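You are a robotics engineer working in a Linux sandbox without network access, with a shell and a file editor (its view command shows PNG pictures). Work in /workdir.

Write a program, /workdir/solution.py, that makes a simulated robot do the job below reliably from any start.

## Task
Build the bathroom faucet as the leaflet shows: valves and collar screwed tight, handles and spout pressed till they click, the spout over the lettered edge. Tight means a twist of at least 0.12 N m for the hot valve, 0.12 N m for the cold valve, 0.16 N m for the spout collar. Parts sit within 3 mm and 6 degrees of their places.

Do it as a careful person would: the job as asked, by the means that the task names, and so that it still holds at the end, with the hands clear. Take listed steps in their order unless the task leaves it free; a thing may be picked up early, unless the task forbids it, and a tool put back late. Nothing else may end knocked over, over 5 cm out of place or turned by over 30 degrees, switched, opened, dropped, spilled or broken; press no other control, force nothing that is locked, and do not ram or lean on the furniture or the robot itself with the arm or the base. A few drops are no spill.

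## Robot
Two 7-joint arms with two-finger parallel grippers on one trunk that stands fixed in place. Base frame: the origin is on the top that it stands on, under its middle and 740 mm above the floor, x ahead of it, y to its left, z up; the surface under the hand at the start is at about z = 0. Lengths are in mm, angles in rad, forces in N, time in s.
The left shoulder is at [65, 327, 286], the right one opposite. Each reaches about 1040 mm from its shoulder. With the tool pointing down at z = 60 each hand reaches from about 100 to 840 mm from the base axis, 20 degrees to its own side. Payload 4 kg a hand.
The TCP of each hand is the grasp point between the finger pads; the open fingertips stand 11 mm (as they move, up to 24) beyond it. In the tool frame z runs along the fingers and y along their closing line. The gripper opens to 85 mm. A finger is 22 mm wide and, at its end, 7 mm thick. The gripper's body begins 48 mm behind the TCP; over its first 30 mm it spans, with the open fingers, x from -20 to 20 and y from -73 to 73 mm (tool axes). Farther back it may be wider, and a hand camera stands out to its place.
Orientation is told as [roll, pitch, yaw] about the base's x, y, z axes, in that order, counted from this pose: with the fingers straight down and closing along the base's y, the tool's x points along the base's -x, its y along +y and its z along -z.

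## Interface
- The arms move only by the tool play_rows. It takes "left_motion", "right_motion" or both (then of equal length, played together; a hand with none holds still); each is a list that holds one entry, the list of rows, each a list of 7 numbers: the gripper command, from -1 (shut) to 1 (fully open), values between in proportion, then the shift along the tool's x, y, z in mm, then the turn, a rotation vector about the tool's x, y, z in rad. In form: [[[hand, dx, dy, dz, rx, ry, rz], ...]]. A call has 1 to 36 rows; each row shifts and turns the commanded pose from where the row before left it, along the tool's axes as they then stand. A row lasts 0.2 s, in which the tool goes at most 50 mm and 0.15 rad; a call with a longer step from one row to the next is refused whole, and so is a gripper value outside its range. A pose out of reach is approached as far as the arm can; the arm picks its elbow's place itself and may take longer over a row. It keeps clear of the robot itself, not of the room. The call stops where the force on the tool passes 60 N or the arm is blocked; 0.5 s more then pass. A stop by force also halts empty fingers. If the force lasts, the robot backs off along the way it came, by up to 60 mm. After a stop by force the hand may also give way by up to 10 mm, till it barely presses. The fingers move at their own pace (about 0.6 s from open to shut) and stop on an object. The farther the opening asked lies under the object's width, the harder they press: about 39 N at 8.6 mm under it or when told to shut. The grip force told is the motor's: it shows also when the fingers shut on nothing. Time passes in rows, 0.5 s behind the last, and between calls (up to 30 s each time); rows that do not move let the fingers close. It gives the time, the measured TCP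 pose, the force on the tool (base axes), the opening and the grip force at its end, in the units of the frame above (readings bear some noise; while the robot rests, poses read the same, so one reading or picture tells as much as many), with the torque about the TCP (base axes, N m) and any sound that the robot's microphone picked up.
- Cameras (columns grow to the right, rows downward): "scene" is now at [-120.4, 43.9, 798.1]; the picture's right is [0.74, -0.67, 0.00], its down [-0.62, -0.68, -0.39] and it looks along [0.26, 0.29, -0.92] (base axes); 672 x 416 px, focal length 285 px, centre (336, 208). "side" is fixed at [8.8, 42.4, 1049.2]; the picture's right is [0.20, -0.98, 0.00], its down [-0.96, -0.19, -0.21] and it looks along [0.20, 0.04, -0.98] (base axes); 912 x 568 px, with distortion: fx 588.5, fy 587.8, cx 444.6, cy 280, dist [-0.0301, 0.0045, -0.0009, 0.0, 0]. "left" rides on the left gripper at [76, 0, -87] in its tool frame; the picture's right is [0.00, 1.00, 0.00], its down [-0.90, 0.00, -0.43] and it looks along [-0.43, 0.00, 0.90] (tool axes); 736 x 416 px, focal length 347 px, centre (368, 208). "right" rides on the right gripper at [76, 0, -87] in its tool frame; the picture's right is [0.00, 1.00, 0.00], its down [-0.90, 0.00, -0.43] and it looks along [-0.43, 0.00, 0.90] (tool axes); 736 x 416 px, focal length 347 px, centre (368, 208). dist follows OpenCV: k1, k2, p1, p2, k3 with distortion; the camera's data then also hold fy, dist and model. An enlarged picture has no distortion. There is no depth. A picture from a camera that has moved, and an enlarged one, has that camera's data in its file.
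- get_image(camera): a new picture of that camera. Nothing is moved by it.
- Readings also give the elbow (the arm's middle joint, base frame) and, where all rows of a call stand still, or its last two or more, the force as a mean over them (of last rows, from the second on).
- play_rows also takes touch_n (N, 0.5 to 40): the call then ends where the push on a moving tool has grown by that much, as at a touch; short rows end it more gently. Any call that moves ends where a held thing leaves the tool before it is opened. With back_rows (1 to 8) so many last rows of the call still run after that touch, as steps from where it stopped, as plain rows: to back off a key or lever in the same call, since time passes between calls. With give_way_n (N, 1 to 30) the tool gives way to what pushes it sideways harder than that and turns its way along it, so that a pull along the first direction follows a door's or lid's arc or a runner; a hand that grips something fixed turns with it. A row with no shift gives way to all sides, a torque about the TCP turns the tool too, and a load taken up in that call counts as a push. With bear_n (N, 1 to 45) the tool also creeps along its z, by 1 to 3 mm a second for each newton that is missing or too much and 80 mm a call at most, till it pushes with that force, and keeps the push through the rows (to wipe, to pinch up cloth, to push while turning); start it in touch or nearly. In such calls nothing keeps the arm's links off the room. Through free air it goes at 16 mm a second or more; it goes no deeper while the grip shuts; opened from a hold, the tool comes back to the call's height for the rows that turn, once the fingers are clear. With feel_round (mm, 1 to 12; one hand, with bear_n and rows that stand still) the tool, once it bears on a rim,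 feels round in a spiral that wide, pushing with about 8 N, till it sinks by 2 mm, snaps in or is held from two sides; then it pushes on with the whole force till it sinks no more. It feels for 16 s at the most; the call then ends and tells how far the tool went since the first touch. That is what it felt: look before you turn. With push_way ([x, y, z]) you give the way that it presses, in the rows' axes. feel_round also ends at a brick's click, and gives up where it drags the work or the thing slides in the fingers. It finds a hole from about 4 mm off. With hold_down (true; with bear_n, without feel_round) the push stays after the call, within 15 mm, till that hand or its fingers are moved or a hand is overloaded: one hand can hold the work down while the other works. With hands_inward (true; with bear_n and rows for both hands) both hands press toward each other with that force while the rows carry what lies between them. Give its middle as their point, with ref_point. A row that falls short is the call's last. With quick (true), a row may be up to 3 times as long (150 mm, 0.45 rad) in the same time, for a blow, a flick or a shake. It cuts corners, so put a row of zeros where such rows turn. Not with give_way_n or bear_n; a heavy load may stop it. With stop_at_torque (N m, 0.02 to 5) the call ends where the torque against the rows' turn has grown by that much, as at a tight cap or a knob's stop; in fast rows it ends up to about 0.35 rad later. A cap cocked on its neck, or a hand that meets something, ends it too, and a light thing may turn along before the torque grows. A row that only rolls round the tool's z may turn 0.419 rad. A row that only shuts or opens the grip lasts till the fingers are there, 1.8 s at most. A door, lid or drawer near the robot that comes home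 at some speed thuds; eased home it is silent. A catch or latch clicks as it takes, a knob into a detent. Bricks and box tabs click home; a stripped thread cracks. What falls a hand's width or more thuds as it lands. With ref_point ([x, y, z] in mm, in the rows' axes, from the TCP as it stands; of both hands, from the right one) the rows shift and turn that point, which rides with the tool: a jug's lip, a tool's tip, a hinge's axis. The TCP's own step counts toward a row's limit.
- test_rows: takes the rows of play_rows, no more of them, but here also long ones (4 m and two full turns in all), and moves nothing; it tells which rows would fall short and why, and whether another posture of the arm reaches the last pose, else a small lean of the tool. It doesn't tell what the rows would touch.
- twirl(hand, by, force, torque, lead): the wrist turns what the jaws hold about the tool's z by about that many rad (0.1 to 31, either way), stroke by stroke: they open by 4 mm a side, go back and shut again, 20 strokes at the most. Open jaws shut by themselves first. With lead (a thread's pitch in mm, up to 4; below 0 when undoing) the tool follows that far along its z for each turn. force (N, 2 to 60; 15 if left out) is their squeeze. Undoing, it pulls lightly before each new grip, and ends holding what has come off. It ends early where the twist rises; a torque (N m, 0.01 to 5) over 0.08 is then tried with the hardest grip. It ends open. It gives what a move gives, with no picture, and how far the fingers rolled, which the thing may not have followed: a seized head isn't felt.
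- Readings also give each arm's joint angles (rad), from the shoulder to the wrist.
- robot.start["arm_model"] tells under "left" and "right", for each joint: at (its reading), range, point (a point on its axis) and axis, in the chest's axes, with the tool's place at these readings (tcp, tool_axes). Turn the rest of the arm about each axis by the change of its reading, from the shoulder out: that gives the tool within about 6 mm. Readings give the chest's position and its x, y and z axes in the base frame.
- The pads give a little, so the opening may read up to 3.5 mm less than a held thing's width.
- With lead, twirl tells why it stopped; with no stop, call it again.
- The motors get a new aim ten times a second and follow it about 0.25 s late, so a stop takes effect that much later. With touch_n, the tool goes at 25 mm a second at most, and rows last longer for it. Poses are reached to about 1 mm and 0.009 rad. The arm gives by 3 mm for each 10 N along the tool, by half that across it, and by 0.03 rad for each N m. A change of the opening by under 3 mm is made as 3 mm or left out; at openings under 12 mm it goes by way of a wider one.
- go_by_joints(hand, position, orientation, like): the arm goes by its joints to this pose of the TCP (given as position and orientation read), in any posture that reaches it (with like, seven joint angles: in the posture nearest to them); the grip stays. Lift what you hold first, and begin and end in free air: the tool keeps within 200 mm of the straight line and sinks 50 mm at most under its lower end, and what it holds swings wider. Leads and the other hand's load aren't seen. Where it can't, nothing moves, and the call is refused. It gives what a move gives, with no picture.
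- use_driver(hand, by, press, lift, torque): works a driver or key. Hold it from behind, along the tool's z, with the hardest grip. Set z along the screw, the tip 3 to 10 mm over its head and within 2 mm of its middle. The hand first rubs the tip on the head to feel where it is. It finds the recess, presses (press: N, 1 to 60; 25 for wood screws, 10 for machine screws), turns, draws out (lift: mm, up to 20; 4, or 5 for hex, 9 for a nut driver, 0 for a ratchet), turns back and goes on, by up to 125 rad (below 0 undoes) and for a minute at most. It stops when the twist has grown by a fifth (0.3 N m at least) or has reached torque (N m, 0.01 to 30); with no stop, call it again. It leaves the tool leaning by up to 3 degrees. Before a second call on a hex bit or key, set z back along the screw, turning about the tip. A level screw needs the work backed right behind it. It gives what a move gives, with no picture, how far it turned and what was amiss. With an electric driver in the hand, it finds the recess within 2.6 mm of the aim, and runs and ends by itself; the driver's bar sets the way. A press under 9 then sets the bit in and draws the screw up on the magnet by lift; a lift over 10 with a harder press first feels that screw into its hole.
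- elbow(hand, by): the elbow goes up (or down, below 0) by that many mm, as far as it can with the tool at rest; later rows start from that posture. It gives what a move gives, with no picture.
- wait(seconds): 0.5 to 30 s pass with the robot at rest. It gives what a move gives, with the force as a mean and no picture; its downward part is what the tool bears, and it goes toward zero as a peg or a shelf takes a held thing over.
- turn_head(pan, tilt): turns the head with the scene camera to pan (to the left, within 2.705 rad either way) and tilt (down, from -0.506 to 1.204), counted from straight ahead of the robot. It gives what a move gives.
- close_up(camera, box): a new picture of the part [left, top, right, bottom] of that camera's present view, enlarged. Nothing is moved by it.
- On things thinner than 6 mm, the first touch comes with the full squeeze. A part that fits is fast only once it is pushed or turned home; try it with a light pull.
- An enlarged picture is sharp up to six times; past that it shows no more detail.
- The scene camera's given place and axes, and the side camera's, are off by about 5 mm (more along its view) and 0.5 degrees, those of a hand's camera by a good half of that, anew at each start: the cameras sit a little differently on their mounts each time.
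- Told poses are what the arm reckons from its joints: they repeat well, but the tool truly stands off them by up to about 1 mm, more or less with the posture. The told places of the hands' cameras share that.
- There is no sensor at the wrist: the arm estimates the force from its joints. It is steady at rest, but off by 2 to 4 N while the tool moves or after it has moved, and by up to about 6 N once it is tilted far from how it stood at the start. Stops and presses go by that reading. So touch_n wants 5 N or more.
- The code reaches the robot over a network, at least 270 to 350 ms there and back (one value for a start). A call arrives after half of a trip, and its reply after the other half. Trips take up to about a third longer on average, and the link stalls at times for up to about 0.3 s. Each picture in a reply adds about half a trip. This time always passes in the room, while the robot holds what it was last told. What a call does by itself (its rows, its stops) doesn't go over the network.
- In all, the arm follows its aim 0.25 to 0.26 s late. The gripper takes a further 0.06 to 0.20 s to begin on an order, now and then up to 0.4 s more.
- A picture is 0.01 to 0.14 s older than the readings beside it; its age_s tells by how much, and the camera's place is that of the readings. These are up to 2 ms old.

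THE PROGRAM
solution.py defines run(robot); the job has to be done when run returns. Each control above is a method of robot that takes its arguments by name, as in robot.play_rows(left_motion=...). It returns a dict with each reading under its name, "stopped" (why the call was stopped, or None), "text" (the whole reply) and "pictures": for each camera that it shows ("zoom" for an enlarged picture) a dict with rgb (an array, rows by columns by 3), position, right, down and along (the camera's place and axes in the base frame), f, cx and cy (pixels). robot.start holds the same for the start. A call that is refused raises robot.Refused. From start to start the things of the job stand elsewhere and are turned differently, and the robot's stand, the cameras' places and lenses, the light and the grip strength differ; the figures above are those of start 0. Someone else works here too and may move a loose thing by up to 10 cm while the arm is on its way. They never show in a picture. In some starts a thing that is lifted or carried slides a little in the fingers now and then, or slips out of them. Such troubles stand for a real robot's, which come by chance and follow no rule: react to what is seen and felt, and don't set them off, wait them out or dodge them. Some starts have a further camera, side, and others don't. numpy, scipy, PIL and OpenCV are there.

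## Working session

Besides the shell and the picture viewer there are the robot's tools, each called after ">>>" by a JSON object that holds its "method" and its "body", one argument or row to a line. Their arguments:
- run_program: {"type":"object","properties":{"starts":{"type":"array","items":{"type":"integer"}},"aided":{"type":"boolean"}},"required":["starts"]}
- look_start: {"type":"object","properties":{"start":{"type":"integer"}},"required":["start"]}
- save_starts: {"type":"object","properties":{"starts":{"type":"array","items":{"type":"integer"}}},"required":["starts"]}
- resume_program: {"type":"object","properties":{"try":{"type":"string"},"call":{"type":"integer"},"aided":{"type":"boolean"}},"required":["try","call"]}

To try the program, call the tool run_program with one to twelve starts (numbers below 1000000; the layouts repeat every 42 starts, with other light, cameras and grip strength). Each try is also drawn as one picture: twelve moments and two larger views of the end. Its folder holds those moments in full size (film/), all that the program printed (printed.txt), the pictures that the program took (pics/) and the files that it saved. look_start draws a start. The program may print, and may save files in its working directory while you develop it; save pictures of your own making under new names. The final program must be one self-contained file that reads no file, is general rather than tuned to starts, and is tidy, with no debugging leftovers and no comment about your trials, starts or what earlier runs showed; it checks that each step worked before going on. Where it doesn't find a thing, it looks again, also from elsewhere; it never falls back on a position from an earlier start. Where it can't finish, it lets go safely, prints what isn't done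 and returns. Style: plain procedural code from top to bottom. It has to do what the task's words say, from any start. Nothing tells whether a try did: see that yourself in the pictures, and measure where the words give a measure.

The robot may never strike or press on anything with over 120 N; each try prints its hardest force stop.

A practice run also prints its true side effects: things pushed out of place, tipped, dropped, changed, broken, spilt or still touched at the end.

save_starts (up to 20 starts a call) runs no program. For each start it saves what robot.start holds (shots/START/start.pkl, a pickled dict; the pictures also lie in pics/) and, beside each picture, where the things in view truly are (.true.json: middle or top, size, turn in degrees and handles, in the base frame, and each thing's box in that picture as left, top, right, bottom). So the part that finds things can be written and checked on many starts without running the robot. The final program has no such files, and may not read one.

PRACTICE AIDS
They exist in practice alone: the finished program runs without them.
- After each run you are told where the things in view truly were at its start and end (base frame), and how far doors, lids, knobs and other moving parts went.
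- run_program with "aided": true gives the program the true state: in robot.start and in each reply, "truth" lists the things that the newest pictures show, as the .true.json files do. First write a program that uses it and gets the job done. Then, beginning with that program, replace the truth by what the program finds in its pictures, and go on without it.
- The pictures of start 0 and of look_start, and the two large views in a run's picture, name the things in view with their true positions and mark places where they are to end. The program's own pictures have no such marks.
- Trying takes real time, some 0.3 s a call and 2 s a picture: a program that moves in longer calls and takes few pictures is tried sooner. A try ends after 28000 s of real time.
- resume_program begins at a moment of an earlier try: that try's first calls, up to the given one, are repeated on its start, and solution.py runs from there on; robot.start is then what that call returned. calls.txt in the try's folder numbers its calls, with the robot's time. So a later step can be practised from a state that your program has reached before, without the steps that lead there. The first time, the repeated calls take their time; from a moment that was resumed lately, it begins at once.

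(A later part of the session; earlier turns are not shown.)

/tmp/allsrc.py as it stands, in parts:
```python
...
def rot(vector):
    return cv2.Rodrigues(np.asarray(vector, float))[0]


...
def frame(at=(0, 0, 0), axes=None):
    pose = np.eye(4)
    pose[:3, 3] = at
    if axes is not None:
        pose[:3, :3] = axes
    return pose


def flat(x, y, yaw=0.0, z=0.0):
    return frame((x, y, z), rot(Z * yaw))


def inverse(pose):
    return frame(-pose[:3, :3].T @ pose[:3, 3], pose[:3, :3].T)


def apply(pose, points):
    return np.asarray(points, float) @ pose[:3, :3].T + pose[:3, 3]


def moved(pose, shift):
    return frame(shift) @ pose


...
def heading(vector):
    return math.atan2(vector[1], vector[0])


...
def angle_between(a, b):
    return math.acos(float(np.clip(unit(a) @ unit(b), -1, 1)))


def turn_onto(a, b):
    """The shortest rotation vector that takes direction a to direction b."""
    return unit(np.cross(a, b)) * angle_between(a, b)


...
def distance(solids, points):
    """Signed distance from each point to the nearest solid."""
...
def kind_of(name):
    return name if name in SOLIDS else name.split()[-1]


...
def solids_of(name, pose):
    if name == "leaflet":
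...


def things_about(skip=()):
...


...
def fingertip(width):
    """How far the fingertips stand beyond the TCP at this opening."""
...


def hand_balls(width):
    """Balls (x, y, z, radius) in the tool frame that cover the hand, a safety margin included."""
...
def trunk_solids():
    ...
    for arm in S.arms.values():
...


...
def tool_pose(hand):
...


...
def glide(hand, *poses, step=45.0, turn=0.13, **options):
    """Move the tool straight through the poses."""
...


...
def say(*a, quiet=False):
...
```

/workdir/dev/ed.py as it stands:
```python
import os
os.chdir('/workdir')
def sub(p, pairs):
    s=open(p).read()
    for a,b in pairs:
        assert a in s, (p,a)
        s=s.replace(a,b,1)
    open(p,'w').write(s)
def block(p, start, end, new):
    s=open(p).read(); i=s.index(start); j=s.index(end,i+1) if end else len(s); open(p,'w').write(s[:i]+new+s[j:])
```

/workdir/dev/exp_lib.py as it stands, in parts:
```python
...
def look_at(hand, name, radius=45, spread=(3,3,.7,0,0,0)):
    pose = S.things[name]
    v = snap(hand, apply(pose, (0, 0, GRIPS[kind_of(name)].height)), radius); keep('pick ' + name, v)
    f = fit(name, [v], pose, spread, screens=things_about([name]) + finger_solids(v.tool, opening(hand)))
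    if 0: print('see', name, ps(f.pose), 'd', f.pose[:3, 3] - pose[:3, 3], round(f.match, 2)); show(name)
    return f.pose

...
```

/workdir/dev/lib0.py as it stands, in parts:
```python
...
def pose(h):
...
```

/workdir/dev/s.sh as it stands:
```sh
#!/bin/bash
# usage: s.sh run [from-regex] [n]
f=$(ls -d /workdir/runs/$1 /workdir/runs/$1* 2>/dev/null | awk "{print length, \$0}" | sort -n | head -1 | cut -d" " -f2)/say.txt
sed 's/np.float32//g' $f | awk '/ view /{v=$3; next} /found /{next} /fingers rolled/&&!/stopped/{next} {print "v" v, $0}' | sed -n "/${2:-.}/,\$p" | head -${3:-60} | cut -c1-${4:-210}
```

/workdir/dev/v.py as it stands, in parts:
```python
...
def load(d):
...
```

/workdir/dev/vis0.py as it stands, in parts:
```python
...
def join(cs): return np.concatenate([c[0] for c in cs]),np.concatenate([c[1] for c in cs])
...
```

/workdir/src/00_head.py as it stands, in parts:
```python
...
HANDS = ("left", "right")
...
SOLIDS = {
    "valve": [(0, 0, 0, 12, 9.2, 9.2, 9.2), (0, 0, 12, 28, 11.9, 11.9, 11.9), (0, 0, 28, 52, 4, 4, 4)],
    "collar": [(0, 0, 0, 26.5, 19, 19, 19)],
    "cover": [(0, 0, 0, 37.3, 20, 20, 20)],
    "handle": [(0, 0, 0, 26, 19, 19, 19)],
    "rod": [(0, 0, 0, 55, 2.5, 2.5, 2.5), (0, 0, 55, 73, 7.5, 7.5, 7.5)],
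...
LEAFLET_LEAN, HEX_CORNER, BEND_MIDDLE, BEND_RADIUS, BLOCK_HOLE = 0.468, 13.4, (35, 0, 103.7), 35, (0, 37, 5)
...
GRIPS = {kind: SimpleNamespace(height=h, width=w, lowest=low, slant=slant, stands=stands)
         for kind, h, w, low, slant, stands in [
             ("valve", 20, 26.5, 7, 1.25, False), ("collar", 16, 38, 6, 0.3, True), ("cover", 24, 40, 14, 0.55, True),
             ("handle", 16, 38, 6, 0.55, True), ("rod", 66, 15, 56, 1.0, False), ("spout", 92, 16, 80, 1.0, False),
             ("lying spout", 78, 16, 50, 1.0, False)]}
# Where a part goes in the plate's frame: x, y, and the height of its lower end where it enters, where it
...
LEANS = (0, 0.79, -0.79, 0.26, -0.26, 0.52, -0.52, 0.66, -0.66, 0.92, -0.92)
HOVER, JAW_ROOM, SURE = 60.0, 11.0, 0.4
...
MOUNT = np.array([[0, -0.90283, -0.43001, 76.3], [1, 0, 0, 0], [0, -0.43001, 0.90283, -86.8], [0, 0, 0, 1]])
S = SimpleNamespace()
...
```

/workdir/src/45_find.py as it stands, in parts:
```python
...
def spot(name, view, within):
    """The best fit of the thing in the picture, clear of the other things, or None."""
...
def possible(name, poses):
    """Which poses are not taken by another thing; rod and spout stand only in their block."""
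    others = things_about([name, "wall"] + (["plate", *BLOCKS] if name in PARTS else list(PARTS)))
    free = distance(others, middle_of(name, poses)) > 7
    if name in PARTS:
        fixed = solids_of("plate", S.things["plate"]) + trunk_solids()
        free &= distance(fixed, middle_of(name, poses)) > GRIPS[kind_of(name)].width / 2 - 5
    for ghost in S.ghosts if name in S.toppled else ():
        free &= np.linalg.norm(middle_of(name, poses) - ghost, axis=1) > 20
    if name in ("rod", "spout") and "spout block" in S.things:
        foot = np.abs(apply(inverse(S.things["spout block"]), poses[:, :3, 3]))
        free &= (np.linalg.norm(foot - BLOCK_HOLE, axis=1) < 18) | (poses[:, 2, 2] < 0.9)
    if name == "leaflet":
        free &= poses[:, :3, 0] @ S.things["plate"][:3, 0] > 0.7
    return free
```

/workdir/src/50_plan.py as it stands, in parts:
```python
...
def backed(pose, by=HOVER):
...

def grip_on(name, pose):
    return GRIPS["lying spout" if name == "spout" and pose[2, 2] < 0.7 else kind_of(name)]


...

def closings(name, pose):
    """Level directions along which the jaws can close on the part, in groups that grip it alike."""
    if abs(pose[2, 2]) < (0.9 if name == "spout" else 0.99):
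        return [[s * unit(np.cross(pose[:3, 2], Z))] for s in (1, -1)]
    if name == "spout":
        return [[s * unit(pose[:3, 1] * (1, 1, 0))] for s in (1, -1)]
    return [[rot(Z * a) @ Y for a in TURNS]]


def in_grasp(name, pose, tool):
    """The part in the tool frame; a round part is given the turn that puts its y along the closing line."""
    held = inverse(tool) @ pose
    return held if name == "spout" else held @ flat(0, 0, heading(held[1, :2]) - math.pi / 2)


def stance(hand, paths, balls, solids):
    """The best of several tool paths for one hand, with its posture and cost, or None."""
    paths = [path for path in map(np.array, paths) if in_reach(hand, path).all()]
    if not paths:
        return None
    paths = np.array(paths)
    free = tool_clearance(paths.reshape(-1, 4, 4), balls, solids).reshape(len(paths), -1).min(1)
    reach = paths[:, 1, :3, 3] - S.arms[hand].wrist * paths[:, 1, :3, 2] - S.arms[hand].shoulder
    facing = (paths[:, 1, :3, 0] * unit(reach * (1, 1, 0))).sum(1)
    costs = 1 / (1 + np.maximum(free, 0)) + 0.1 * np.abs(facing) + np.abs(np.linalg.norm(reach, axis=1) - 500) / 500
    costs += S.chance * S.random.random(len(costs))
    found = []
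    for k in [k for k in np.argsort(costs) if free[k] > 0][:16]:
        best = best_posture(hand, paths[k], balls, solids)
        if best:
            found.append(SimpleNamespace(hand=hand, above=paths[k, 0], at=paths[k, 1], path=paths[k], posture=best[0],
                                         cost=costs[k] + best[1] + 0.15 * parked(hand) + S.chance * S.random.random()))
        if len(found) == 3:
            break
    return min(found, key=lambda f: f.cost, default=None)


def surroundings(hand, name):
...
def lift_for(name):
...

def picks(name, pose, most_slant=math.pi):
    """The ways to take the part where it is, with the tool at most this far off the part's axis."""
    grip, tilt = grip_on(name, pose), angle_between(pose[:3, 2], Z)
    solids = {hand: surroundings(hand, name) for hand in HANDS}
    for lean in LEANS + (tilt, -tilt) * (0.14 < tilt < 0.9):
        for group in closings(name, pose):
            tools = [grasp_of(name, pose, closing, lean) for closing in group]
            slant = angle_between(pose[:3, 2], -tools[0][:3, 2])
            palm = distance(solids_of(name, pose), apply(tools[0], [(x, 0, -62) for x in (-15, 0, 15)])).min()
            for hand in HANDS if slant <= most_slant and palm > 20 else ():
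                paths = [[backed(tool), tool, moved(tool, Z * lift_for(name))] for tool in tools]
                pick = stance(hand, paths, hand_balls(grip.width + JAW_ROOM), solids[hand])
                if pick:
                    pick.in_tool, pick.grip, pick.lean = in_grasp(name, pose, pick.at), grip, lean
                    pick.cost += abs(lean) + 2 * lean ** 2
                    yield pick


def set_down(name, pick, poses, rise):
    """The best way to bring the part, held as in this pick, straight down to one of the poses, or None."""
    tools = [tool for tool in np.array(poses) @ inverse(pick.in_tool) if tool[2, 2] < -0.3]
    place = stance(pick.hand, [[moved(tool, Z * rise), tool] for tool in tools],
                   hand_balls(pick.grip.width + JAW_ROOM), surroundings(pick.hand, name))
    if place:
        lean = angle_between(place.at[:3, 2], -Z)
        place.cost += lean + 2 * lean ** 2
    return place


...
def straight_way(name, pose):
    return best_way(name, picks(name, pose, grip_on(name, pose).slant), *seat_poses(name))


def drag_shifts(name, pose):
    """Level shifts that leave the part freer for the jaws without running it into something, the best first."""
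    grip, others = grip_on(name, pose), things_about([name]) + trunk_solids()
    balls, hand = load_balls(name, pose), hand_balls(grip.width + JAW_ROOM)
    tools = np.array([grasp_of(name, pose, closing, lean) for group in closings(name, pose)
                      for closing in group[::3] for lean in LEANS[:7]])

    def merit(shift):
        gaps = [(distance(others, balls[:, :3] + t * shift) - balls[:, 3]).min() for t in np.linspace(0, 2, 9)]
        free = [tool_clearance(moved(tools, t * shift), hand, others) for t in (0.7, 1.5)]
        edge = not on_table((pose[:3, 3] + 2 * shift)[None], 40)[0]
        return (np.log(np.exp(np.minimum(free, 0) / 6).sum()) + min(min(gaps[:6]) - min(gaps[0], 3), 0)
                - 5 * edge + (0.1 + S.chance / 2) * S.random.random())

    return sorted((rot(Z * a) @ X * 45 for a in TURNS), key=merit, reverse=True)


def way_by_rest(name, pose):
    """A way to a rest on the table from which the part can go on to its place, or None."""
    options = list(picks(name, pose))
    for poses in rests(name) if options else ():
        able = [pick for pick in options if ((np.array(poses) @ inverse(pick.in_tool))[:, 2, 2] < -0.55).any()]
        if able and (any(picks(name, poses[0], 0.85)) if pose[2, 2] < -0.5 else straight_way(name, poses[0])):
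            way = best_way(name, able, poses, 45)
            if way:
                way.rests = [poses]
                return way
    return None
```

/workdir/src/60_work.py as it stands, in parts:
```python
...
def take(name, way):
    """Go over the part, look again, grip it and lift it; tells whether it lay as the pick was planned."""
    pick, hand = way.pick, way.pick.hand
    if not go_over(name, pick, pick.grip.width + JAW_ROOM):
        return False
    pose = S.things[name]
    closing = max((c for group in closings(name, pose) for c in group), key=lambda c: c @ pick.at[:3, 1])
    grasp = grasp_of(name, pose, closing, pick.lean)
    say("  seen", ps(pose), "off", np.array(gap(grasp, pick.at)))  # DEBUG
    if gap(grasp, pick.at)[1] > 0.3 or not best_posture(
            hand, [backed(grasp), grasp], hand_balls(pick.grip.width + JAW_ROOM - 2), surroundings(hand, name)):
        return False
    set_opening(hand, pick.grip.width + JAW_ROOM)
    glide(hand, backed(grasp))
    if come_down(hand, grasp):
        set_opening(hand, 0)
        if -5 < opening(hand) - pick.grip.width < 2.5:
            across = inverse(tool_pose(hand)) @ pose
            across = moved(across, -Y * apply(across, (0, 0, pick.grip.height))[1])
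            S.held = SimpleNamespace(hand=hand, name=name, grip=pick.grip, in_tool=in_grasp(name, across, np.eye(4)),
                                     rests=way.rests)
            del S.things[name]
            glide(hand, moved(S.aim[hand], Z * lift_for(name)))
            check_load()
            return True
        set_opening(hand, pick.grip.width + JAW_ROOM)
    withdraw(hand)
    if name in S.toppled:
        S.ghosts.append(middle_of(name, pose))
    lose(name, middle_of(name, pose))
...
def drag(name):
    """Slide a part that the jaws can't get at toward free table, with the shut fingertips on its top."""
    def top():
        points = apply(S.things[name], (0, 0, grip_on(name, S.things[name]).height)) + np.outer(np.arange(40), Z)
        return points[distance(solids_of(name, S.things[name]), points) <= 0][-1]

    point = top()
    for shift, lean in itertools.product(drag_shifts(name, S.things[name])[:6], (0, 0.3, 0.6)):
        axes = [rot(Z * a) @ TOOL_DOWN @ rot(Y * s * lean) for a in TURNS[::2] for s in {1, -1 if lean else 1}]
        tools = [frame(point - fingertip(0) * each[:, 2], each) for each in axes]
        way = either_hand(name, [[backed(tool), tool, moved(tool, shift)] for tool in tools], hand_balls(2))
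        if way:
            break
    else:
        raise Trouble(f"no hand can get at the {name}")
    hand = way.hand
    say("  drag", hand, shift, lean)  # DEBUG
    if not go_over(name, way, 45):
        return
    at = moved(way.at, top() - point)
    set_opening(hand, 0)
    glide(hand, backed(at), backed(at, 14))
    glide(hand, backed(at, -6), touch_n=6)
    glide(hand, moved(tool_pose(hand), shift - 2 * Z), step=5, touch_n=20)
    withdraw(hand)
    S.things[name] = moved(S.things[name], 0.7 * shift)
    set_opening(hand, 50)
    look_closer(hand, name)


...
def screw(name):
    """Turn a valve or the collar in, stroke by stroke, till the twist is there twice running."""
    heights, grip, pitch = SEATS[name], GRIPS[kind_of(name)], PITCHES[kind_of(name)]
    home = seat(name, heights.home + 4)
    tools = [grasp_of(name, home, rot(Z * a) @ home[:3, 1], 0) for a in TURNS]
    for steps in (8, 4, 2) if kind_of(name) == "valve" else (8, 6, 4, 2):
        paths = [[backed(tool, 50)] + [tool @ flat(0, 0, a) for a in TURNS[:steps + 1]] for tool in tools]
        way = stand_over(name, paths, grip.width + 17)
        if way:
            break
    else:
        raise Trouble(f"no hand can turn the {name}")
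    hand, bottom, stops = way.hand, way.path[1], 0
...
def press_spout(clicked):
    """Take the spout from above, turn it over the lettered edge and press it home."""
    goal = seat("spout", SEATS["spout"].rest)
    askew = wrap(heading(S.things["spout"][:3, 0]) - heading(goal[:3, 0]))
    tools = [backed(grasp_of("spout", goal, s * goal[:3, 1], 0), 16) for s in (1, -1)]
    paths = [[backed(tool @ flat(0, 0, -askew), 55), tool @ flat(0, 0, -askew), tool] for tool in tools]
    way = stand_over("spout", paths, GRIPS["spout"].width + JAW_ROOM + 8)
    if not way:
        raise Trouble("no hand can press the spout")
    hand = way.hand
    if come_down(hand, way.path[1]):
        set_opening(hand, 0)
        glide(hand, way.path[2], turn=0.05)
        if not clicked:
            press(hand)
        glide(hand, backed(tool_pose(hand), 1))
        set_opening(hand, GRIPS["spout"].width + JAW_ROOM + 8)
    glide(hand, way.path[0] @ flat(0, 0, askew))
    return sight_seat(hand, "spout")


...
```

View /workdir/view/a.png

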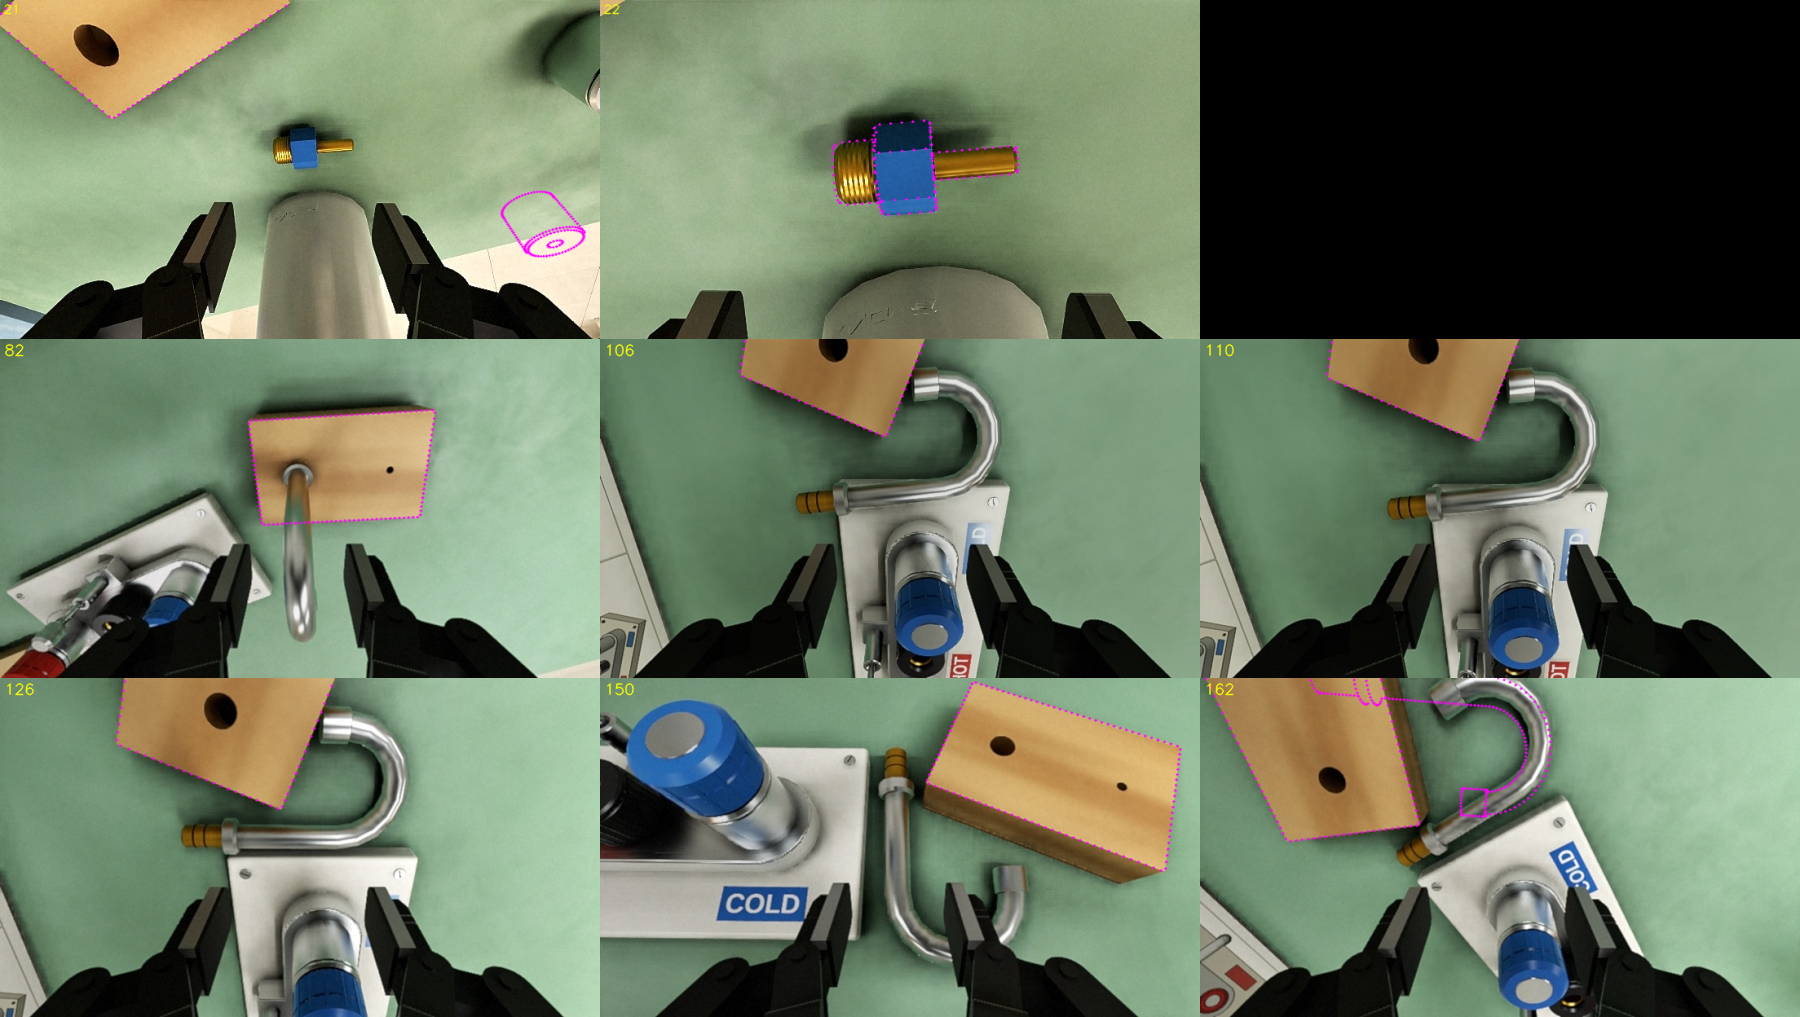

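```bash
cd /workdir/dev; cat > e1.py <<'E'
from ed import *
sub('/workdir/src/00_head.py', [
('''("lying spout", 78, 16, 50, 1.0, False)]}''', '''("lying spout", 78, 16, 50, 1.0, False), ("bend", 0, 17.5, -99, 0, False)]}'''),
])
block('/workdir/src/50_plan.py', 'def grip_on(', 'def closings(', '''def holds(name, pose):
    """Where the part can be gripped: each a grip, and a frame whose z is the bar that the jaws close across.

    It is fitted by the first; the others serve to get a lying part out of a tight spot."""
    kind = kind_of(name)
    if abs(pose[2, 2]) > 0.7:
        return [(GRIPS[kind], pose)]
    if kind == "spout":
        bends = [pose @ frame(BEND_MIDDLE, rot(Y * a)) @ frame(-BEND_RADIUS * X) for a in (0.9, 1.57, 2.3)]
        return [(GRIPS["lying spout"], pose)] + [(GRIPS["bend"], bend) for bend in bends]
    length = SOLIDS[kind][-1][3]
    across = frame(apply(pose, Z * length / 2), rot(turn_onto(Z, np.cross(pose[:3, 2], Z))))
    return [(GRIPS[kind], pose), (SimpleNamespace(height=0, width=length, lowest=-99), across)]


def grasp_of(grip, bar, closing, lean):
    """The tool pose for a hold, closing along a level direction and leaning about it."""
    axis, axes = bar[:3, 2], rot(closing * lean) @ np.c_[np.cross(closing, -Z), closing, -Z]
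    tip = apply(bar, (0, 0, grip.height)) + 10 * axes[:, 2]
    tip += axis * max(0, grip.lowest - (tip - bar[:3, 3]) @ axis + 11 * abs(axes[:, 0] @ axis)) * (axis[2] > -0.5)
    tip += Z * max(0, 2.2 - tip[2] + 11 * abs(axes[2, 0]))
    return frame(tip - fingertip(grip.width) * axes[:, 2], axes)


''')
block('/workdir/src/50_plan.py', 'def in_grasp(', 'def stance(', '''def in_grasp(name, pose, tool):
    """The part in the tool frame; a round part is given the turn that puts its y along the tool's y, or else x."""
    held = inverse(tool) @ pose
    return held if name == "spout" else held @ flat(0, 0, heading(held[int(abs(held[1, 2]) < 0.7), :2]) - math.pi / 2)


''')
block('/workdir/src/50_plan.py', 'def picks(', 'def set_down(', '''def fit_for_fitting(name, grip, pose, tool):
    """Whether the tool is near enough to the part's axis; the rod's stem must not hide behind its knob."""
    sight = angle_between(pose[:3, 2], (tool @ MOUNT)[:3, 3] - apply(pose, Z * grip.height))
    return angle_between(pose[:3, 2], -tool[:3, 2]) <= grip.slant and (name != "rod" or sight > 0.22)


def picks(name, pose, to_fit):
    """The ways to take the part where it is: all, or those by which it can be fitted."""
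    tilt, solids = angle_between(pose[:3, 2], Z), {hand: surroundings(hand, name) for hand in HANDS}
    for hold, (grip, bar) in enumerate(holds(name, pose)[:1 if to_fit else None]):
        leans = LEANS[:7 if hold else None] + (tilt, -tilt) * (0.14 < tilt < 0.9)
        for lean, group in itertools.product(leans, closings(name, bar)):
            tools = [grasp_of(grip, bar, closing, lean) for closing in group]
            palm = distance(solids_of(name, pose), apply(tools[0], [(x, 0, -62) for x in (-15, 0, 15)])).min()
            for hand in HANDS if palm > 20 and (not to_fit or fit_for_fitting(name, grip, pose, tools[0])) else ():
                paths = [[backed(tool), tool, moved(tool, Z * lift_for(name))] for tool in tools]
                pick = stance(hand, paths, hand_balls(grip.width + JAW_ROOM), solids[hand])
                if pick:
                    pick.in_tool, pick.grip, pick.hold, pick.lean = in_grasp(name, pose, pick.at), grip, hold, lean
                    pick.cost += abs(lean) + 2 * lean ** 2 + 0.3 * (hold > 0)
                    yield pick


''')
sub('/workdir/src/50_plan.py', [
('''picks(name, pose, grip_on(name, pose).slant), *seat''', '''picks(name, pose, True), *seat'''),
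('''    grip, others = grip_on(name, pose), things_about([name]) + trunk_solids()''', '''    grip, others = holds(name, pose)[0][0], things_about([name]) + trunk_solids()'''),
('''[grasp_of(name, pose, closing, lean) for group in closings(name, pose)''', '''[grasp_of(grip, pose, closing, lean) for group in closings(name, pose)'''),
('''    options = list(picks(name, pose))''', '''    options = sorted(picks(name, pose, False), key=lambda pick: pick.cost)'''),
('''(any(picks(name, poses[0], 0.85)) if pose[2, 2] < -0.5''', '''(any(abs(pick.lean) > 0.7 for pick in picks(name, poses[0], False)) if pose[2, 2] < -0.5'''),
])
sub('/workdir/src/60_work.py', [
('''    closing = max((c for group in closings(name, pose) for c in group), key=lambda c: c @ pick.at[:3, 1])
    grasp = grasp_of(name, pose, closing, pick.lean)
''', '''    grip, bar = holds(name, pose)[:pick.hold + 1][-1]
    closing = max((c for group in closings(name, bar) for c in group), key=lambda c: c @ pick.at[:3, 1])
    grasp = grasp_of(grip, bar, closing, pick.lean)
'''),
('''            across = inverse(tool_pose(hand)) @ pose
            across = moved(across, -Y * apply(across, (0, 0, pick.grip.height))[1])
            S.held = SimpleNamespace(hand=hand, name=name, grip=pick.grip, in_tool=in_grasp(name, across, np.eye(4)),
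                                     rests=way.rests)
''', '''            aside = apply(inverse(tool_pose(hand)) @ bar, Z * grip.height)[1]
            S.held = SimpleNamespace(hand=hand, name=name, grip=grip, rests=way.rests,
                                     in_tool=in_grasp(name, pose, tool_pose(hand) @ frame(Y * aside)))
'''),
('''grip_on(name, S.things[name]).height''', '''GRIPS[kind_of(name)].height'''),
('''grasp_of(name, home, rot''', '''grasp_of(grip, home, rot'''),
('''grasp_of("spout", goal, s''', '''grasp_of(GRIPS["spout"], goal, s'''),
('''    glide(hand, moved(tool_pose(hand), shift - 2 * Z), step=5, touch_n=20)''', '''    glide(hand, moved(S.aim[hand], shift), step=4, bear_n=7, give_way_n=15)'''),
])
sub('/workdir/src/45_find.py', [
('''@ S.things["plate"][:3, 0] > 0.7''', '''@ S.things["plate"][:3, 0] > 0.93'''),
])
E
python3 e1.py; grep -n "grip_on\|grasp_of(name" ../src/*; cat t2.py
```

```text
from offline import *
for s in map(int,sys.argv[1:]):
    r,T=load_start(s)
    if 'plate' not in T: print(s,'no plate'); continue
    S.things=T; S.table=np.array([[-377,-700],[473,700.]]); o=f'{s}:'
    S.now=dict(S.now)
    for h in HANDS: S.now[h+'_joint angles']=PARKED
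    for n in PARTS:
        t=time.time()
        if n in T:
            w=straight_way(n,T[n]); k=''
            if not w: w=way_by_rest(n,T[n]); k='REST'
            o+=f" {n[0]}{n.split()[-1][:2]}="+(f"{w.pick.hand[0]}{w.pick.lean:.1f}{k}" if w else 'NONE')
        T[n]=seat(n,SEATS[n].home); kind=kind_of(n)
        if kind in PITCHES:
            home=seat(n,SEATS[n].home+4); tools=[grasp_of(n,home,rot(Z*a)@home[:3,1],0) for a in TURNS]
            for steps in (8,6,4,2,0):
                w=either_hand(n,[[backed(tool,50)]+[tool@flat(0,0,a) for a in TURNS[:steps+1]] for tool in tools],hand_balls(GRIPS[kind].width+17))
                if w: break
            o+=f"/{w.hand[0]}{steps}" if w else '/NOSCREW'
        if kind=='handle':
            top=seat(n,77+26+fingertip(0)); tools=[top@frame(axes=rot(Z*a)@TOOL_DOWN) for a in TURNS]
            w=either_hand(n,[[backed(t_,20),t_] for t_ in tools],hand_balls(0)); o+='/'+w.hand[0] if w else '/NOPRESS'
        if kind=='spout':
            g=seat(n,37.6); w=either_hand(n,[[backed(t_,55),t_] for t_ in [grasp_of(n,g,k*g[:3,1],0) for k in (1,-1)]],hand_balls(35)); o+='/'+w.hand[0] if w else '/NOPRESS'
        if time.time()-t>8: o+=f'({time.time()-t:.0f}s)'
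    print(o,flush=True)
```

```bash
cd /workdir/dev; cat > e1.py <<'E'
from ed import *
sub('/workdir/src/50_plan.py', [
('''(any(abs(pick.lean) > 0.7 for pick in picks(name, poses[0], False)) if pose[2, 2] < -0.5 else straight_way(name, poses[0])):''',
 '''(straight_way(name, poses[0]) if pose[2, 2] > -0.5 else
                     any(pick.in_tool[2, 2] < -0.66 for pick in picks(name, poses[0], False))):'''),
])
sub('t2.py', [('grasp_of(n,home','grasp_of(GRIPS[kind],home'),('grasp_of(n,g,','grasp_of(GRIPS[n],g,'),('''{w.pick.lean:.1f}{k}"''','''{w.pick.lean:.1f}{k}{w.pick.hold or ''}"''')])
E
python3 e1.py; export OMP_NUM_THREADS=1; (python3 t2.py $(seq 0 2 41) > /tmp/a.txt &  python3 t2.py $(seq 1 2 41) > /tmp/b.txt; wait); sort -n /tmp/a.txt /tmp/b.txt | sed -E 's/ [a-z]{3}=[lr]0.0(\/[lr]8?)?//g'
```

```text
Traceback (most recent call last):
  File "/workdir/dev/e1.py", line 7, in <module>
    sub('t2.py', [('grasp_of(n,home','grasp_of(GRIPS[kind],home'),('grasp_of(n,g,','grasp_of(GRIPS[n],g,'),('''{w.pick.lean:.1f}{k}"''','''{w.pick.lean:.1f}{k}{w.pick.hold or ''}"''')])
    ~~~^^^^^^^^^^^^^^^^^^^^^^^^^^^^^^^^^^^^^^^^^^^^^^^^^^^^^^^^^^^^^^^^^^^^^^^^^^^^^^^^^^^^^^^^^^^^^^^^^^^^^^^^^^^^^^^^^^^^^^^^^^^^^^^^^^^^^^^^^^^^^^^^^^^^^^^^^^^^^^^^^^^^^^^^^^^^^^^^^^
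  File "/workdir/dev/ed.py", line 4, in sub
    s=open(p).read()
      ~~~~^^^
FileNotFoundError: [Errno 2] No such file or directory: 't2.py'
Traceback (most recent call last):
  File "/workdir/dev/t2.py", line 16, in <module>
    home=seat(n,SEATS[n].home+4); tools=[grasp_of(n,home,rot(Z*a)@home[:3,1],0) for a in TURNS]
                                         ~~~~~~~~^^^^^^^^^^^^^^^^^^^^^^^^^^^^^^
  File "/tmp/allsrc.py", line 1118, in grasp_of
    tip = apply(bar, (0, 0, grip.height)) + 10 * axes[:, 2]
                            ^^^^^^^^^^^
AttributeError: 'str' object has no attribute 'height'
Traceback (most recent call last):
  File "/workdir/dev/t2.py", line 16, in <module>
    home=seat(n,SEATS[n].home+4); tools=[grasp_of(n,home,rot(Z*a)@home[:3,1],0) for a in TURNS]
                                         ~~~~~~~~^^^^^^^^^^^^^^^^^^^^^^^^^^^^^^
  File "/tmp/allsrc.py", line 1118, in grasp_of
    tip = apply(bar, (0, 0, grip.height)) + 10 * axes[:, 2]
                            ^^^^^^^^^^^
AttributeError: 'str' object has no attribute 'height'
```

```bash
cd /workdir/dev; sed -i "s/grasp_of(n,home/grasp_of(GRIPS[kind],home/; s/grasp_of(n,g,/grasp_of(GRIPS[n],g,/; s/{w.pick.lean:.1f}{k}\"/{w.pick.lean:.1f}{k}{w.pick.hold or ''}\"/" t2.py; grep -c "in_tool\[2, 2\] < -0.66" ../src/50_plan.py; export OMP_NUM_THREADS=1; (python3 t2.py $(seq 0 2 41) > /tmp/a.txt &  python3 t2.py $(seq 1 2 41) > /tmp/b.txt; wait); sort -n /tmp/a.txt /tmp/b.txt | sed -E 's/ [a-z]{3}=[lr]0.0(\/[lr]8?)?//g'
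```

```text
1
0: hva=r-0.8/r8/r8 cco=r0.3/r8 sco=l-0.3 hha=r0.3/r
1: hva=r-0.7/r8 cva=r-0.3REST1/r8
2: hva=r-0.7/r8 cva=r-0.7/r8 sco=r-0.3
3:REST1/r8REST1/r8
4: hva=l-0.8/r8 cva=l-0.7/r8 rro=r-0.8
5: hva=r-0.3/r8 cva=r-0.5REST1/r8
6: hva=r0.5REST1/r8REST1/r8 cha=l0.3/r
7: hva=r0.8/r8 cva=NONE/r8 cco=r-0.3/r8
8: hva=r0.8/r8 cva=l0.9/r8
9: hva=l-0.5/r8 cva=r-0.3REST1/r8 fco=l-0.3
10: hva=l0.8/r8 cva=NONE/r8
11:REST/r8REST1/r8 cco=l0.3/r8
12:/r8 cva=r0.7/r8 cco=l-0.3/r8 fco=r0.3 sco=l0.5 cha=r0.3/r
13 no plate
14 no plate
15: hva=l0.7/l8 cva=l0.8/r8 fco=r0.3 hha=r0.3/l
16: hva=r0.3REST1/r8 cva=l-0.5REST1/r8
17: hva=l0.7/r8 cva=l0.5/r8
18: hva=r0.3REST1/r8 cva=r0.8/r8 cco=l-0.5REST/r8 fco=r-0.3 sco=l-0.3
19: hva=r-0.3REST1/r8REST/r8
20: hva=r-0.7/r8 cva=l-0.8/r8 sco=r-0.3
21: hva=l-0.8/r8 cva=NONE/r8 fco=l-0.3 sco=l0.3
22 no plate
23:REST1/l8 cva=r0.7/r8 fco=l-0.3
24: hva=r0.3REST1/r8 cva=r0.8/r8 cco=l-0.3/r8 sco=l0.3
25: hva=l0.8/r8REST1/r8
26:REST1/r8 cva=r0.8/r8
27:REST/r8 cva=r0.5/r8
28: hva=r0.8/r8 cva=l-0.3REST1/r8
29 no plate
30:REST1/r8 cva=NONE/l8 cha=l-0.3/l
31 no plate
32 no plate
33: hva=r-0.8/r8 cva=r-0.5REST1/l8 sco=r-0.3
34:REST/l8/r8 fco=l0.3
35: hva=NONE/r8 cva=l-0.8/r8
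36: hva=l0.8/r8 cva=r0.5REST/r8 sco=r-0.3
37: hva=l-0.7/r8REST/r8 cco=r-0.3/r8
38 no plate
39:/r8 cva=r0.8/r8 cco=l0.3/r8 sco=r-0.3
40:REST1/r8 cva=l0.3REST/r8
41: hva=l0.8/r8 cva=NONE/r8 cha=r0.3/r rro=r-0.8
```

```bash
cd /workdir; dev/s.sh 025_start7 " cold valve" 16 170; echo; dev/s.sh 025_start2 " hot handle" 10 170; grep -h " seat " runs/02[45]*/say.txt | wc -l; cd dev; cat > q2.py <<'E'
import re,glob,collections
D=collections.defaultdict(list)
for f in sorted(glob.glob('/workdir/runs/02[4-9]*/say.txt')+glob.glob('/workdir/runs/03*/say.txt')):
    L=open(f).read().replace('np.float32','').split('\n')
    for a,b in zip(L,L[1:]):
        if ' seat ' in b:
            n=re.search(r'track (.*?) \[',a).group(1).split()[-1]; m=[float(x) for x in b.split()[2:5]]
            D[n].append((m,f.split('/')[-2]))
for n,v in D.items():
    v.sort(); print(n,len(v),' '.join(f'{m[0]:.2f}/{m[1]:.2f}' for m,_ in v[:26]))
E
python3 q2.py
```

```text
v32 357 cold valve [396.1  57.9   3.3] z[-945.  -68.  319.] y2.85 None
v32 357   drag right [11.65 43.47  0.  ] 0
v34 367     track cold valve [0.13 0.46 0.32 0.33 0.3  0.34] 0.46 [ 6.02 -6.61  0.45] [-0.   -0.   -0.06]
v35 372 cold valve [402.3  54.6  13.2] z[-998.  -56.    0.] y-3.09 ('right', 0, False)
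v37 379 cold valve [398.1  50.4   2.5] z[-888.   66.  456.] y-2.79 None
v37 379   drag right [11.65 43.47  0.  ] 0
v41 397     track cold valve [0.05] 0.05 [ 0.13  0.22 -0.01] [-0. -0. -0.]
v61 471 cold valve [401.3  50.9  11.7] z[-962.   18.  272.] y-2.67 ('left', 0.26, False)
v63 478   seen [398.5  49.9   7.2] z[-908.   51.  417.] y-2.73 off [2.39 0.04]
v63 478 cold valve [398.5  49.9   7.2] z[-908.   51.  417.] y-2.73 ('right', 0, True)
v65 492   seen [387.4  53.2  15.9] z[-799.    5.  601.] y-2.93 off [16.14  0.05]
v65 506 TROUBLE cold valve the jaws missed the cold valve
v85 575 cold valve [403.3  55.7   5.7] z[-980.   70.  188.] y-2.14 ('right', 0.26, True)
v87 581     track cold valve [0.33 0.34 0.45 0.36 0.3  0.3 ] 0.45 [ 0.9  -1.1  -0.01] [-0.    0.    0.02]
v113 711 TROUBLE cold valve the cold valve is not to be found
v127 742 cold valve [402.6  55.2   7.6] z[-940.  111.  324.] y-2.44 ('right', 0.26, True)

v44 809 hot handle [458.8 146.9  -0.1] z[   0.    0. 1000.] y0.01 ('right', 0, True)
v46 816   seen [457.3 147.2   0.1] z[   0.    0. 1000.] y0.00 off [1.48 0.  ]
v46 827 TROUBLE hot handle the jaws missed the hot handle
v47 830 hot handle [485.9 213.7   0.1] z[   0.    0. 1000.] y0.00 ('right', 0, True)
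v49 835   seen [486.3 213.8   0.4] z[   0.    0. 1000.] y0.00 off [0.52 0.  ]
v50 850     track hot handle [0.87 0.87 0.87 0.86 0.87 0.47] 0.87 [-0.64 -0.14  0.56] [ 0.   -0.01  0.  ]
v51 850   plate 0.17 [ 0.53  0.07 -0.04]
v51 856   lowered -0.10 [0.7 0.5 0.6]
v52 858     track hot handle [0.86 0.88 0.89 0.84 0.54 0.7 ] 0.86 [-0.07 -0.14  0.28] [0. 0. 0.]
v52 858   seat 0.86 0.88 0.91 [-0.1 74.9 77.8] z[   1.   -1. 1000.] y0.00
261
valve 79 0.00/0.00 0.23/0.00 0.28/0.14 0.57/0.40 0.61/0.49 0.64/0.52 0.66/0.40 0.67/0.62 0.68/0.38 0.68/0.50 0.68/0.63 0.69/0.54 0.69/0.56 0.70/0.53 0.70/0.54 0.71/0.56 0.73/0.56 0.73/0.72 0.73/0.72 0.74/0.61 0.74/0.61 0.75/0.58 0.76/0.52 0.76/0.58 0.76/0.60 0.76/0.61
collar 33 0.59/0.70 0.63/0.81 0.66/0.78 0.66/0.81 0.68/0.72 0.68/0.72 0.69/0.69 0.69/0.71 0.70/0.74 0.70/0.75 0.72/0.84 0.73/0.77 0.74/0.73 0.74/0.77 0.74/0.85 0.75/0.87 0.76/0.89 0.77/0.72 0.77/0.84 0.77/0.88 0.77/0.89 0.78/0.85 0.78/0.89 0.78/0.90 0.82/0.88 0.82/0.89
cover 32 0.76/0.56 0.77/0.59 0.81/0.65 0.82/0.60 0.83/0.66 0.83/0.66 0.83/0.71 0.84/0.65 0.84/0.67 0.84/0.72 0.85/0.56 0.85/0.79 0.86/0.71 0.86/0.74 0.87/0.65 0.87/0.68 0.87/0.71 0.87/0.79 0.88/0.75 0.88/0.75 0.89/0.61 0.89/0.69 0.89/0.72 0.90/0.73 0.90/0.73 0.90/0.74
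handle 64 0.69/0.79 0.71/0.77 0.77/0.78 0.78/0.83 0.79/0.79 0.80/0.74 0.80/0.74 0.80/0.78 0.80/0.81 0.81/0.79 0.81/0.79 0.81/0.79 0.81/0.82 0.81/0.84 0.81/0.84 0.81/0.85 0.82/0.78 0.82/0.79 0.82/0.80 0.82/0.84 0.82/0.86 0.83/0.76 0.83/0.76 0.83/0.79 0.83/0.85 0.84/0.82
rod 25 0.37/0.20 0.39/-0.07 0.39/0.36 0.42/0.44 0.43/0.31 0.44/0.34 0.44/0.34 0.45/0.40 0.45/0.45 0.48/0.38 0.52/0.31 0.52/0.36 0.55/0.43 0.80/0.37 0.82/0.46 0.83/0.41 0.84/0.47 0.85/0.37 0.86/0.38 0.86/0.46 0.86/0.49 0.89/0.35 0.91/0.56 0.93/0.43 0.95/0.37
spout 28 0.57/0.70 0.60/0.67 0.63/0.66 0.63/0.69 0.63/0.72 0.65/0.55 0.66/0.72 0.67/0.71 0.68/0.68 0.68/0.69 0.68/0.70 0.69/0.69 0.70/0.71 0.70/0.72 0.71/0.68 0.71/0.72 0.71/0.72 0.72/0.70 0.73/0.64 0.73/0.67 0.73/0.68 0.73/0.70 0.73/0.70 0.75/0.72 0.76/0.74 0.77/0.75
```

```bash
cd /workdir/dev; python3 v.py 025_start7 34,37,41,63,65,87; grep -h '"cold valve"' -A12 ../shots/7/pics/000_scene.true.json | tr -d ' \n' | cut -c1-300; echo; ./s.sh 025_start7 " cold valve" 40 170 | tail -24
```

```text
{"time_s":0.0,"things":[{"name":"valvecover","centre":[409.0,234.0,19.0],"size":[40.0,40.0,37.0],"yaw":23.0,"tilt":0,"foot_top_z":[0.0,37.0],"box":[357,175,370,192]},{"name":"valvecover","centre":[479.0,-38.0,19.0],"size":[40.0,40.0,37.0],"yaw":165.0,"tilt":0,"foot_top_z":[0.0,37.0],"box":[443,197,4

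v129 747   seen [404.8  54.1  12.6] z[-985.   94.  146.] y-2.05 off [2.66 0.02]
v130 769     track cold valve [0.38 0.6  0.68 0.56 0.28 0.53] 0.68 [-6.45  0.1   7.82] [-0.   -0.24 -0.  ]
v131 769   plate 0.78 [ 0.36  0.49 -0.19]
v132 782     track cold valve [0.7  0.73 0.69 0.57 0.63 0.66] 0.7 [ 0.14 -0.03 -0.11] [ 0. -0. -0.]
v133 782   plate 0.6582721 [ 0.56  0.39 -0.32]
v133 787   lowered 5.90 [ 0.9 -2.5  3.1]
v133 793 ODD play_rows {'bear_n': 8, 'feel_round': 4, 'push_way': [0.7943883893281294, -0.005466617524611431, 0.6073855472379136]} the right tool went since the first tou
v133 793   felt the right tool went since the first touch: [-3.8, 1.2, -5.2] | stopped in row 2 (right hand): it sank and bears again, or is held from two sides; the comm
v134 798     track cold valve [0.42 0.82 0.51 0.48 0.41 0.29] 0.82 [-0.45  0.27  3.45] [-0.   -0.    0.23]
v134 798   seat 0.82 0.47 0.44 [ -0.5 -74.7  46.5] z[  -1.    1. 1000.] y0.23
v135 807   plate 0.720589 [ 0.5   0.06 -0.18]
v135 807 screw right 8 6.13
v135 956     2.10 35.20 [-0.9 -1.5  0.7] 0.73 fingers rolled: 0.733 | strokes: 2 | stopped: the twist at the wrist rose to the torque asked for
v135 969     1.90 36.00 [ 0.2 -1.7  1.4] 0.02 fingers rolled: 0.017 | strokes: 2 | stopped: the twist at the wrist rose to the torque asked for
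v136 971     track cold valve [0.46 0.83 0.75 0.68 0.51 0.66] 0.83 [ 0.21  0.07 -0.78] [-0.    0.    0.58]
v136 971   seat 0.83 0.68 0.92 [  0.2 -74.9  42.2] z[  -0.    3. 1000.] y0.58
v136 971   stops 2 13
v137 986   plate 0.34 [-0.27  0.25 -0.01]
v137 986 screw left 8 2.04
v137 1002     1.50 37.20 [ 0.7 -0.9  1.3] 0.19 fingers rolled: 0.192 | strokes: 2 | stopped: the twist at the wrist rose to the torque asked for
v137 1017     1.70 37.20 [0.  0.2 0.5] 0.19 fingers rolled: 0.192 | strokes: 2 | stopped: the twist at the wrist rose to the torque asked for
v138 1018     track cold valve [0.46 0.76 0.77 0.82 0.63 0.58] 0.82 [ 0.59 -0.74 -1.15] [0.01 0.01 0.61]
v138 1018   seat 0.82 0.69 0.92 [  0.6 -75.7  41.9] z[   9.   -4. 1000.] y0.61
v138 1018   stops 2 1
```

View /workdir/view/a.png

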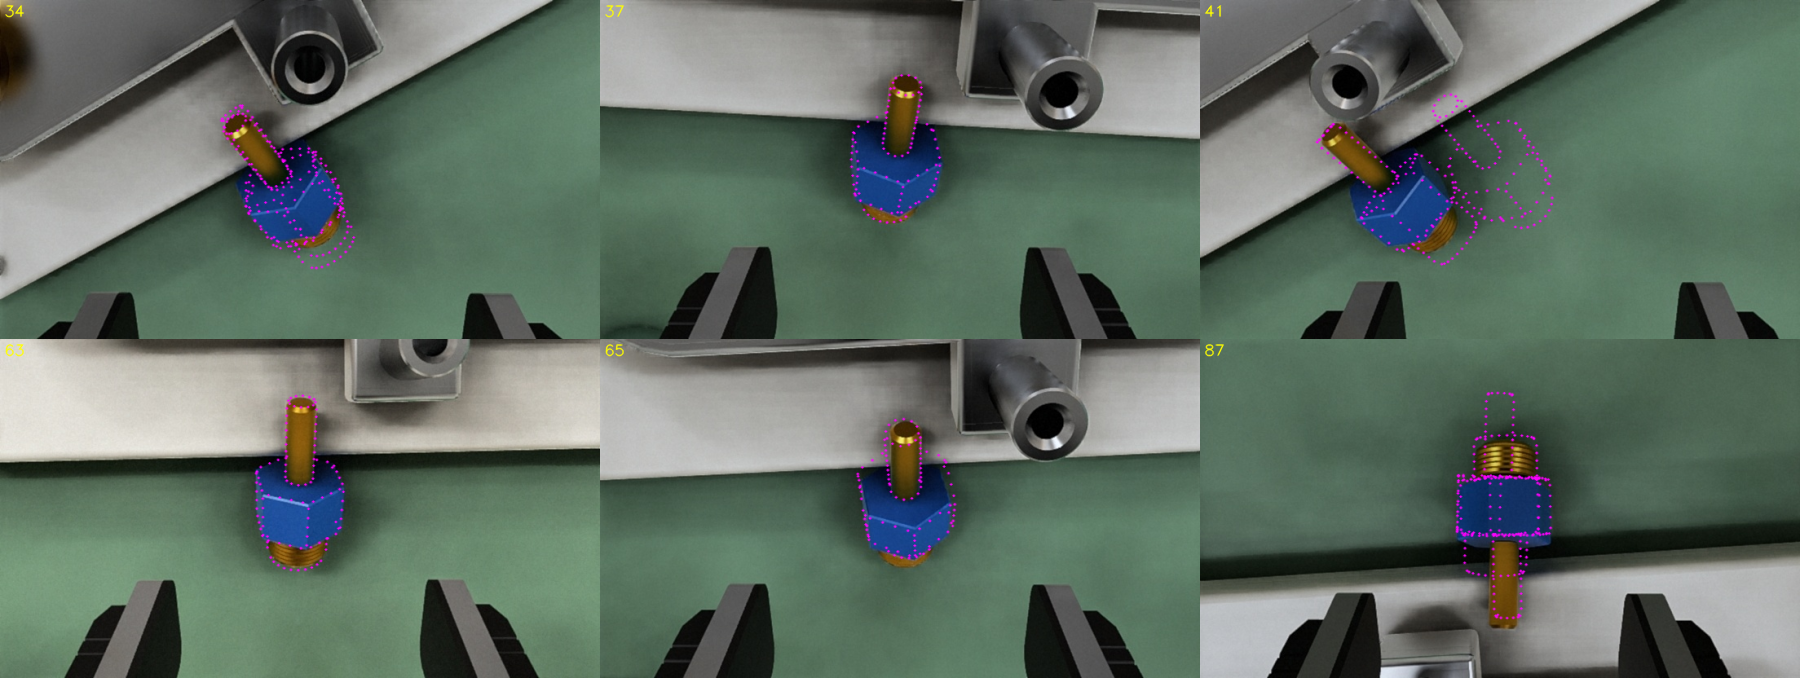

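```bash
cd /workdir; ls runs/025_start7; python3 - <<'E'
import json,glob
for s in range(42):
    seen=set()
    for f in glob.glob(f'/workdir/shots/{s}/pics/*.true.json'):
        for t in json.load(open(f))['things']:
            if 'valve' in t['name'] and t['name'].endswith('valve') and abs(t['tilt']-90)>3 and t['name'] not in seen: seen.add(t['name']); print(s,t['name'],t['centre'],t['yaw'],t['tilt'])
E
grep -h "stops [0-9]" -B1 runs/02[45]*/say.txt | grep " seat" | awk '{print $3,$4,$8,$9}' | tr -d ']' | awk '{printf "%s ", ($3 ~ /z/)? $2 : $3} END {print ""}' | cut -c1-600
```

```text
calls.txt
film
film.png
notes.pkl
pics
printed.txt
say.txt
solution.py
views.pkl
5 hot valve [377.0, 155.0, 18.0] -94.0 66
7 cold valve [374.0, 52.0, 19.0] -88.0 63
74.9 -75.5 -0.2 75.1 -75.2 0. 40.4 -74.9 0.5 40.7 -74.6 0.4 38.1 -74.5 -0.8 40. -74.8 38. 75.2 75.3 41.1 -74.9 0.5 75.8 -75. 37.7 75. 40.3 -75.5 38.3 40.6 -74.8 0.2 41.6 -74.9 38.2 75.1 -75. 0. 42.3 75. -74.8 0.6 37.6 75.2 75. -74.7 0.1 -0.4 74.7 -74.7 0.3 40.3 -74.9 -75.7 38.5 41.7 
```

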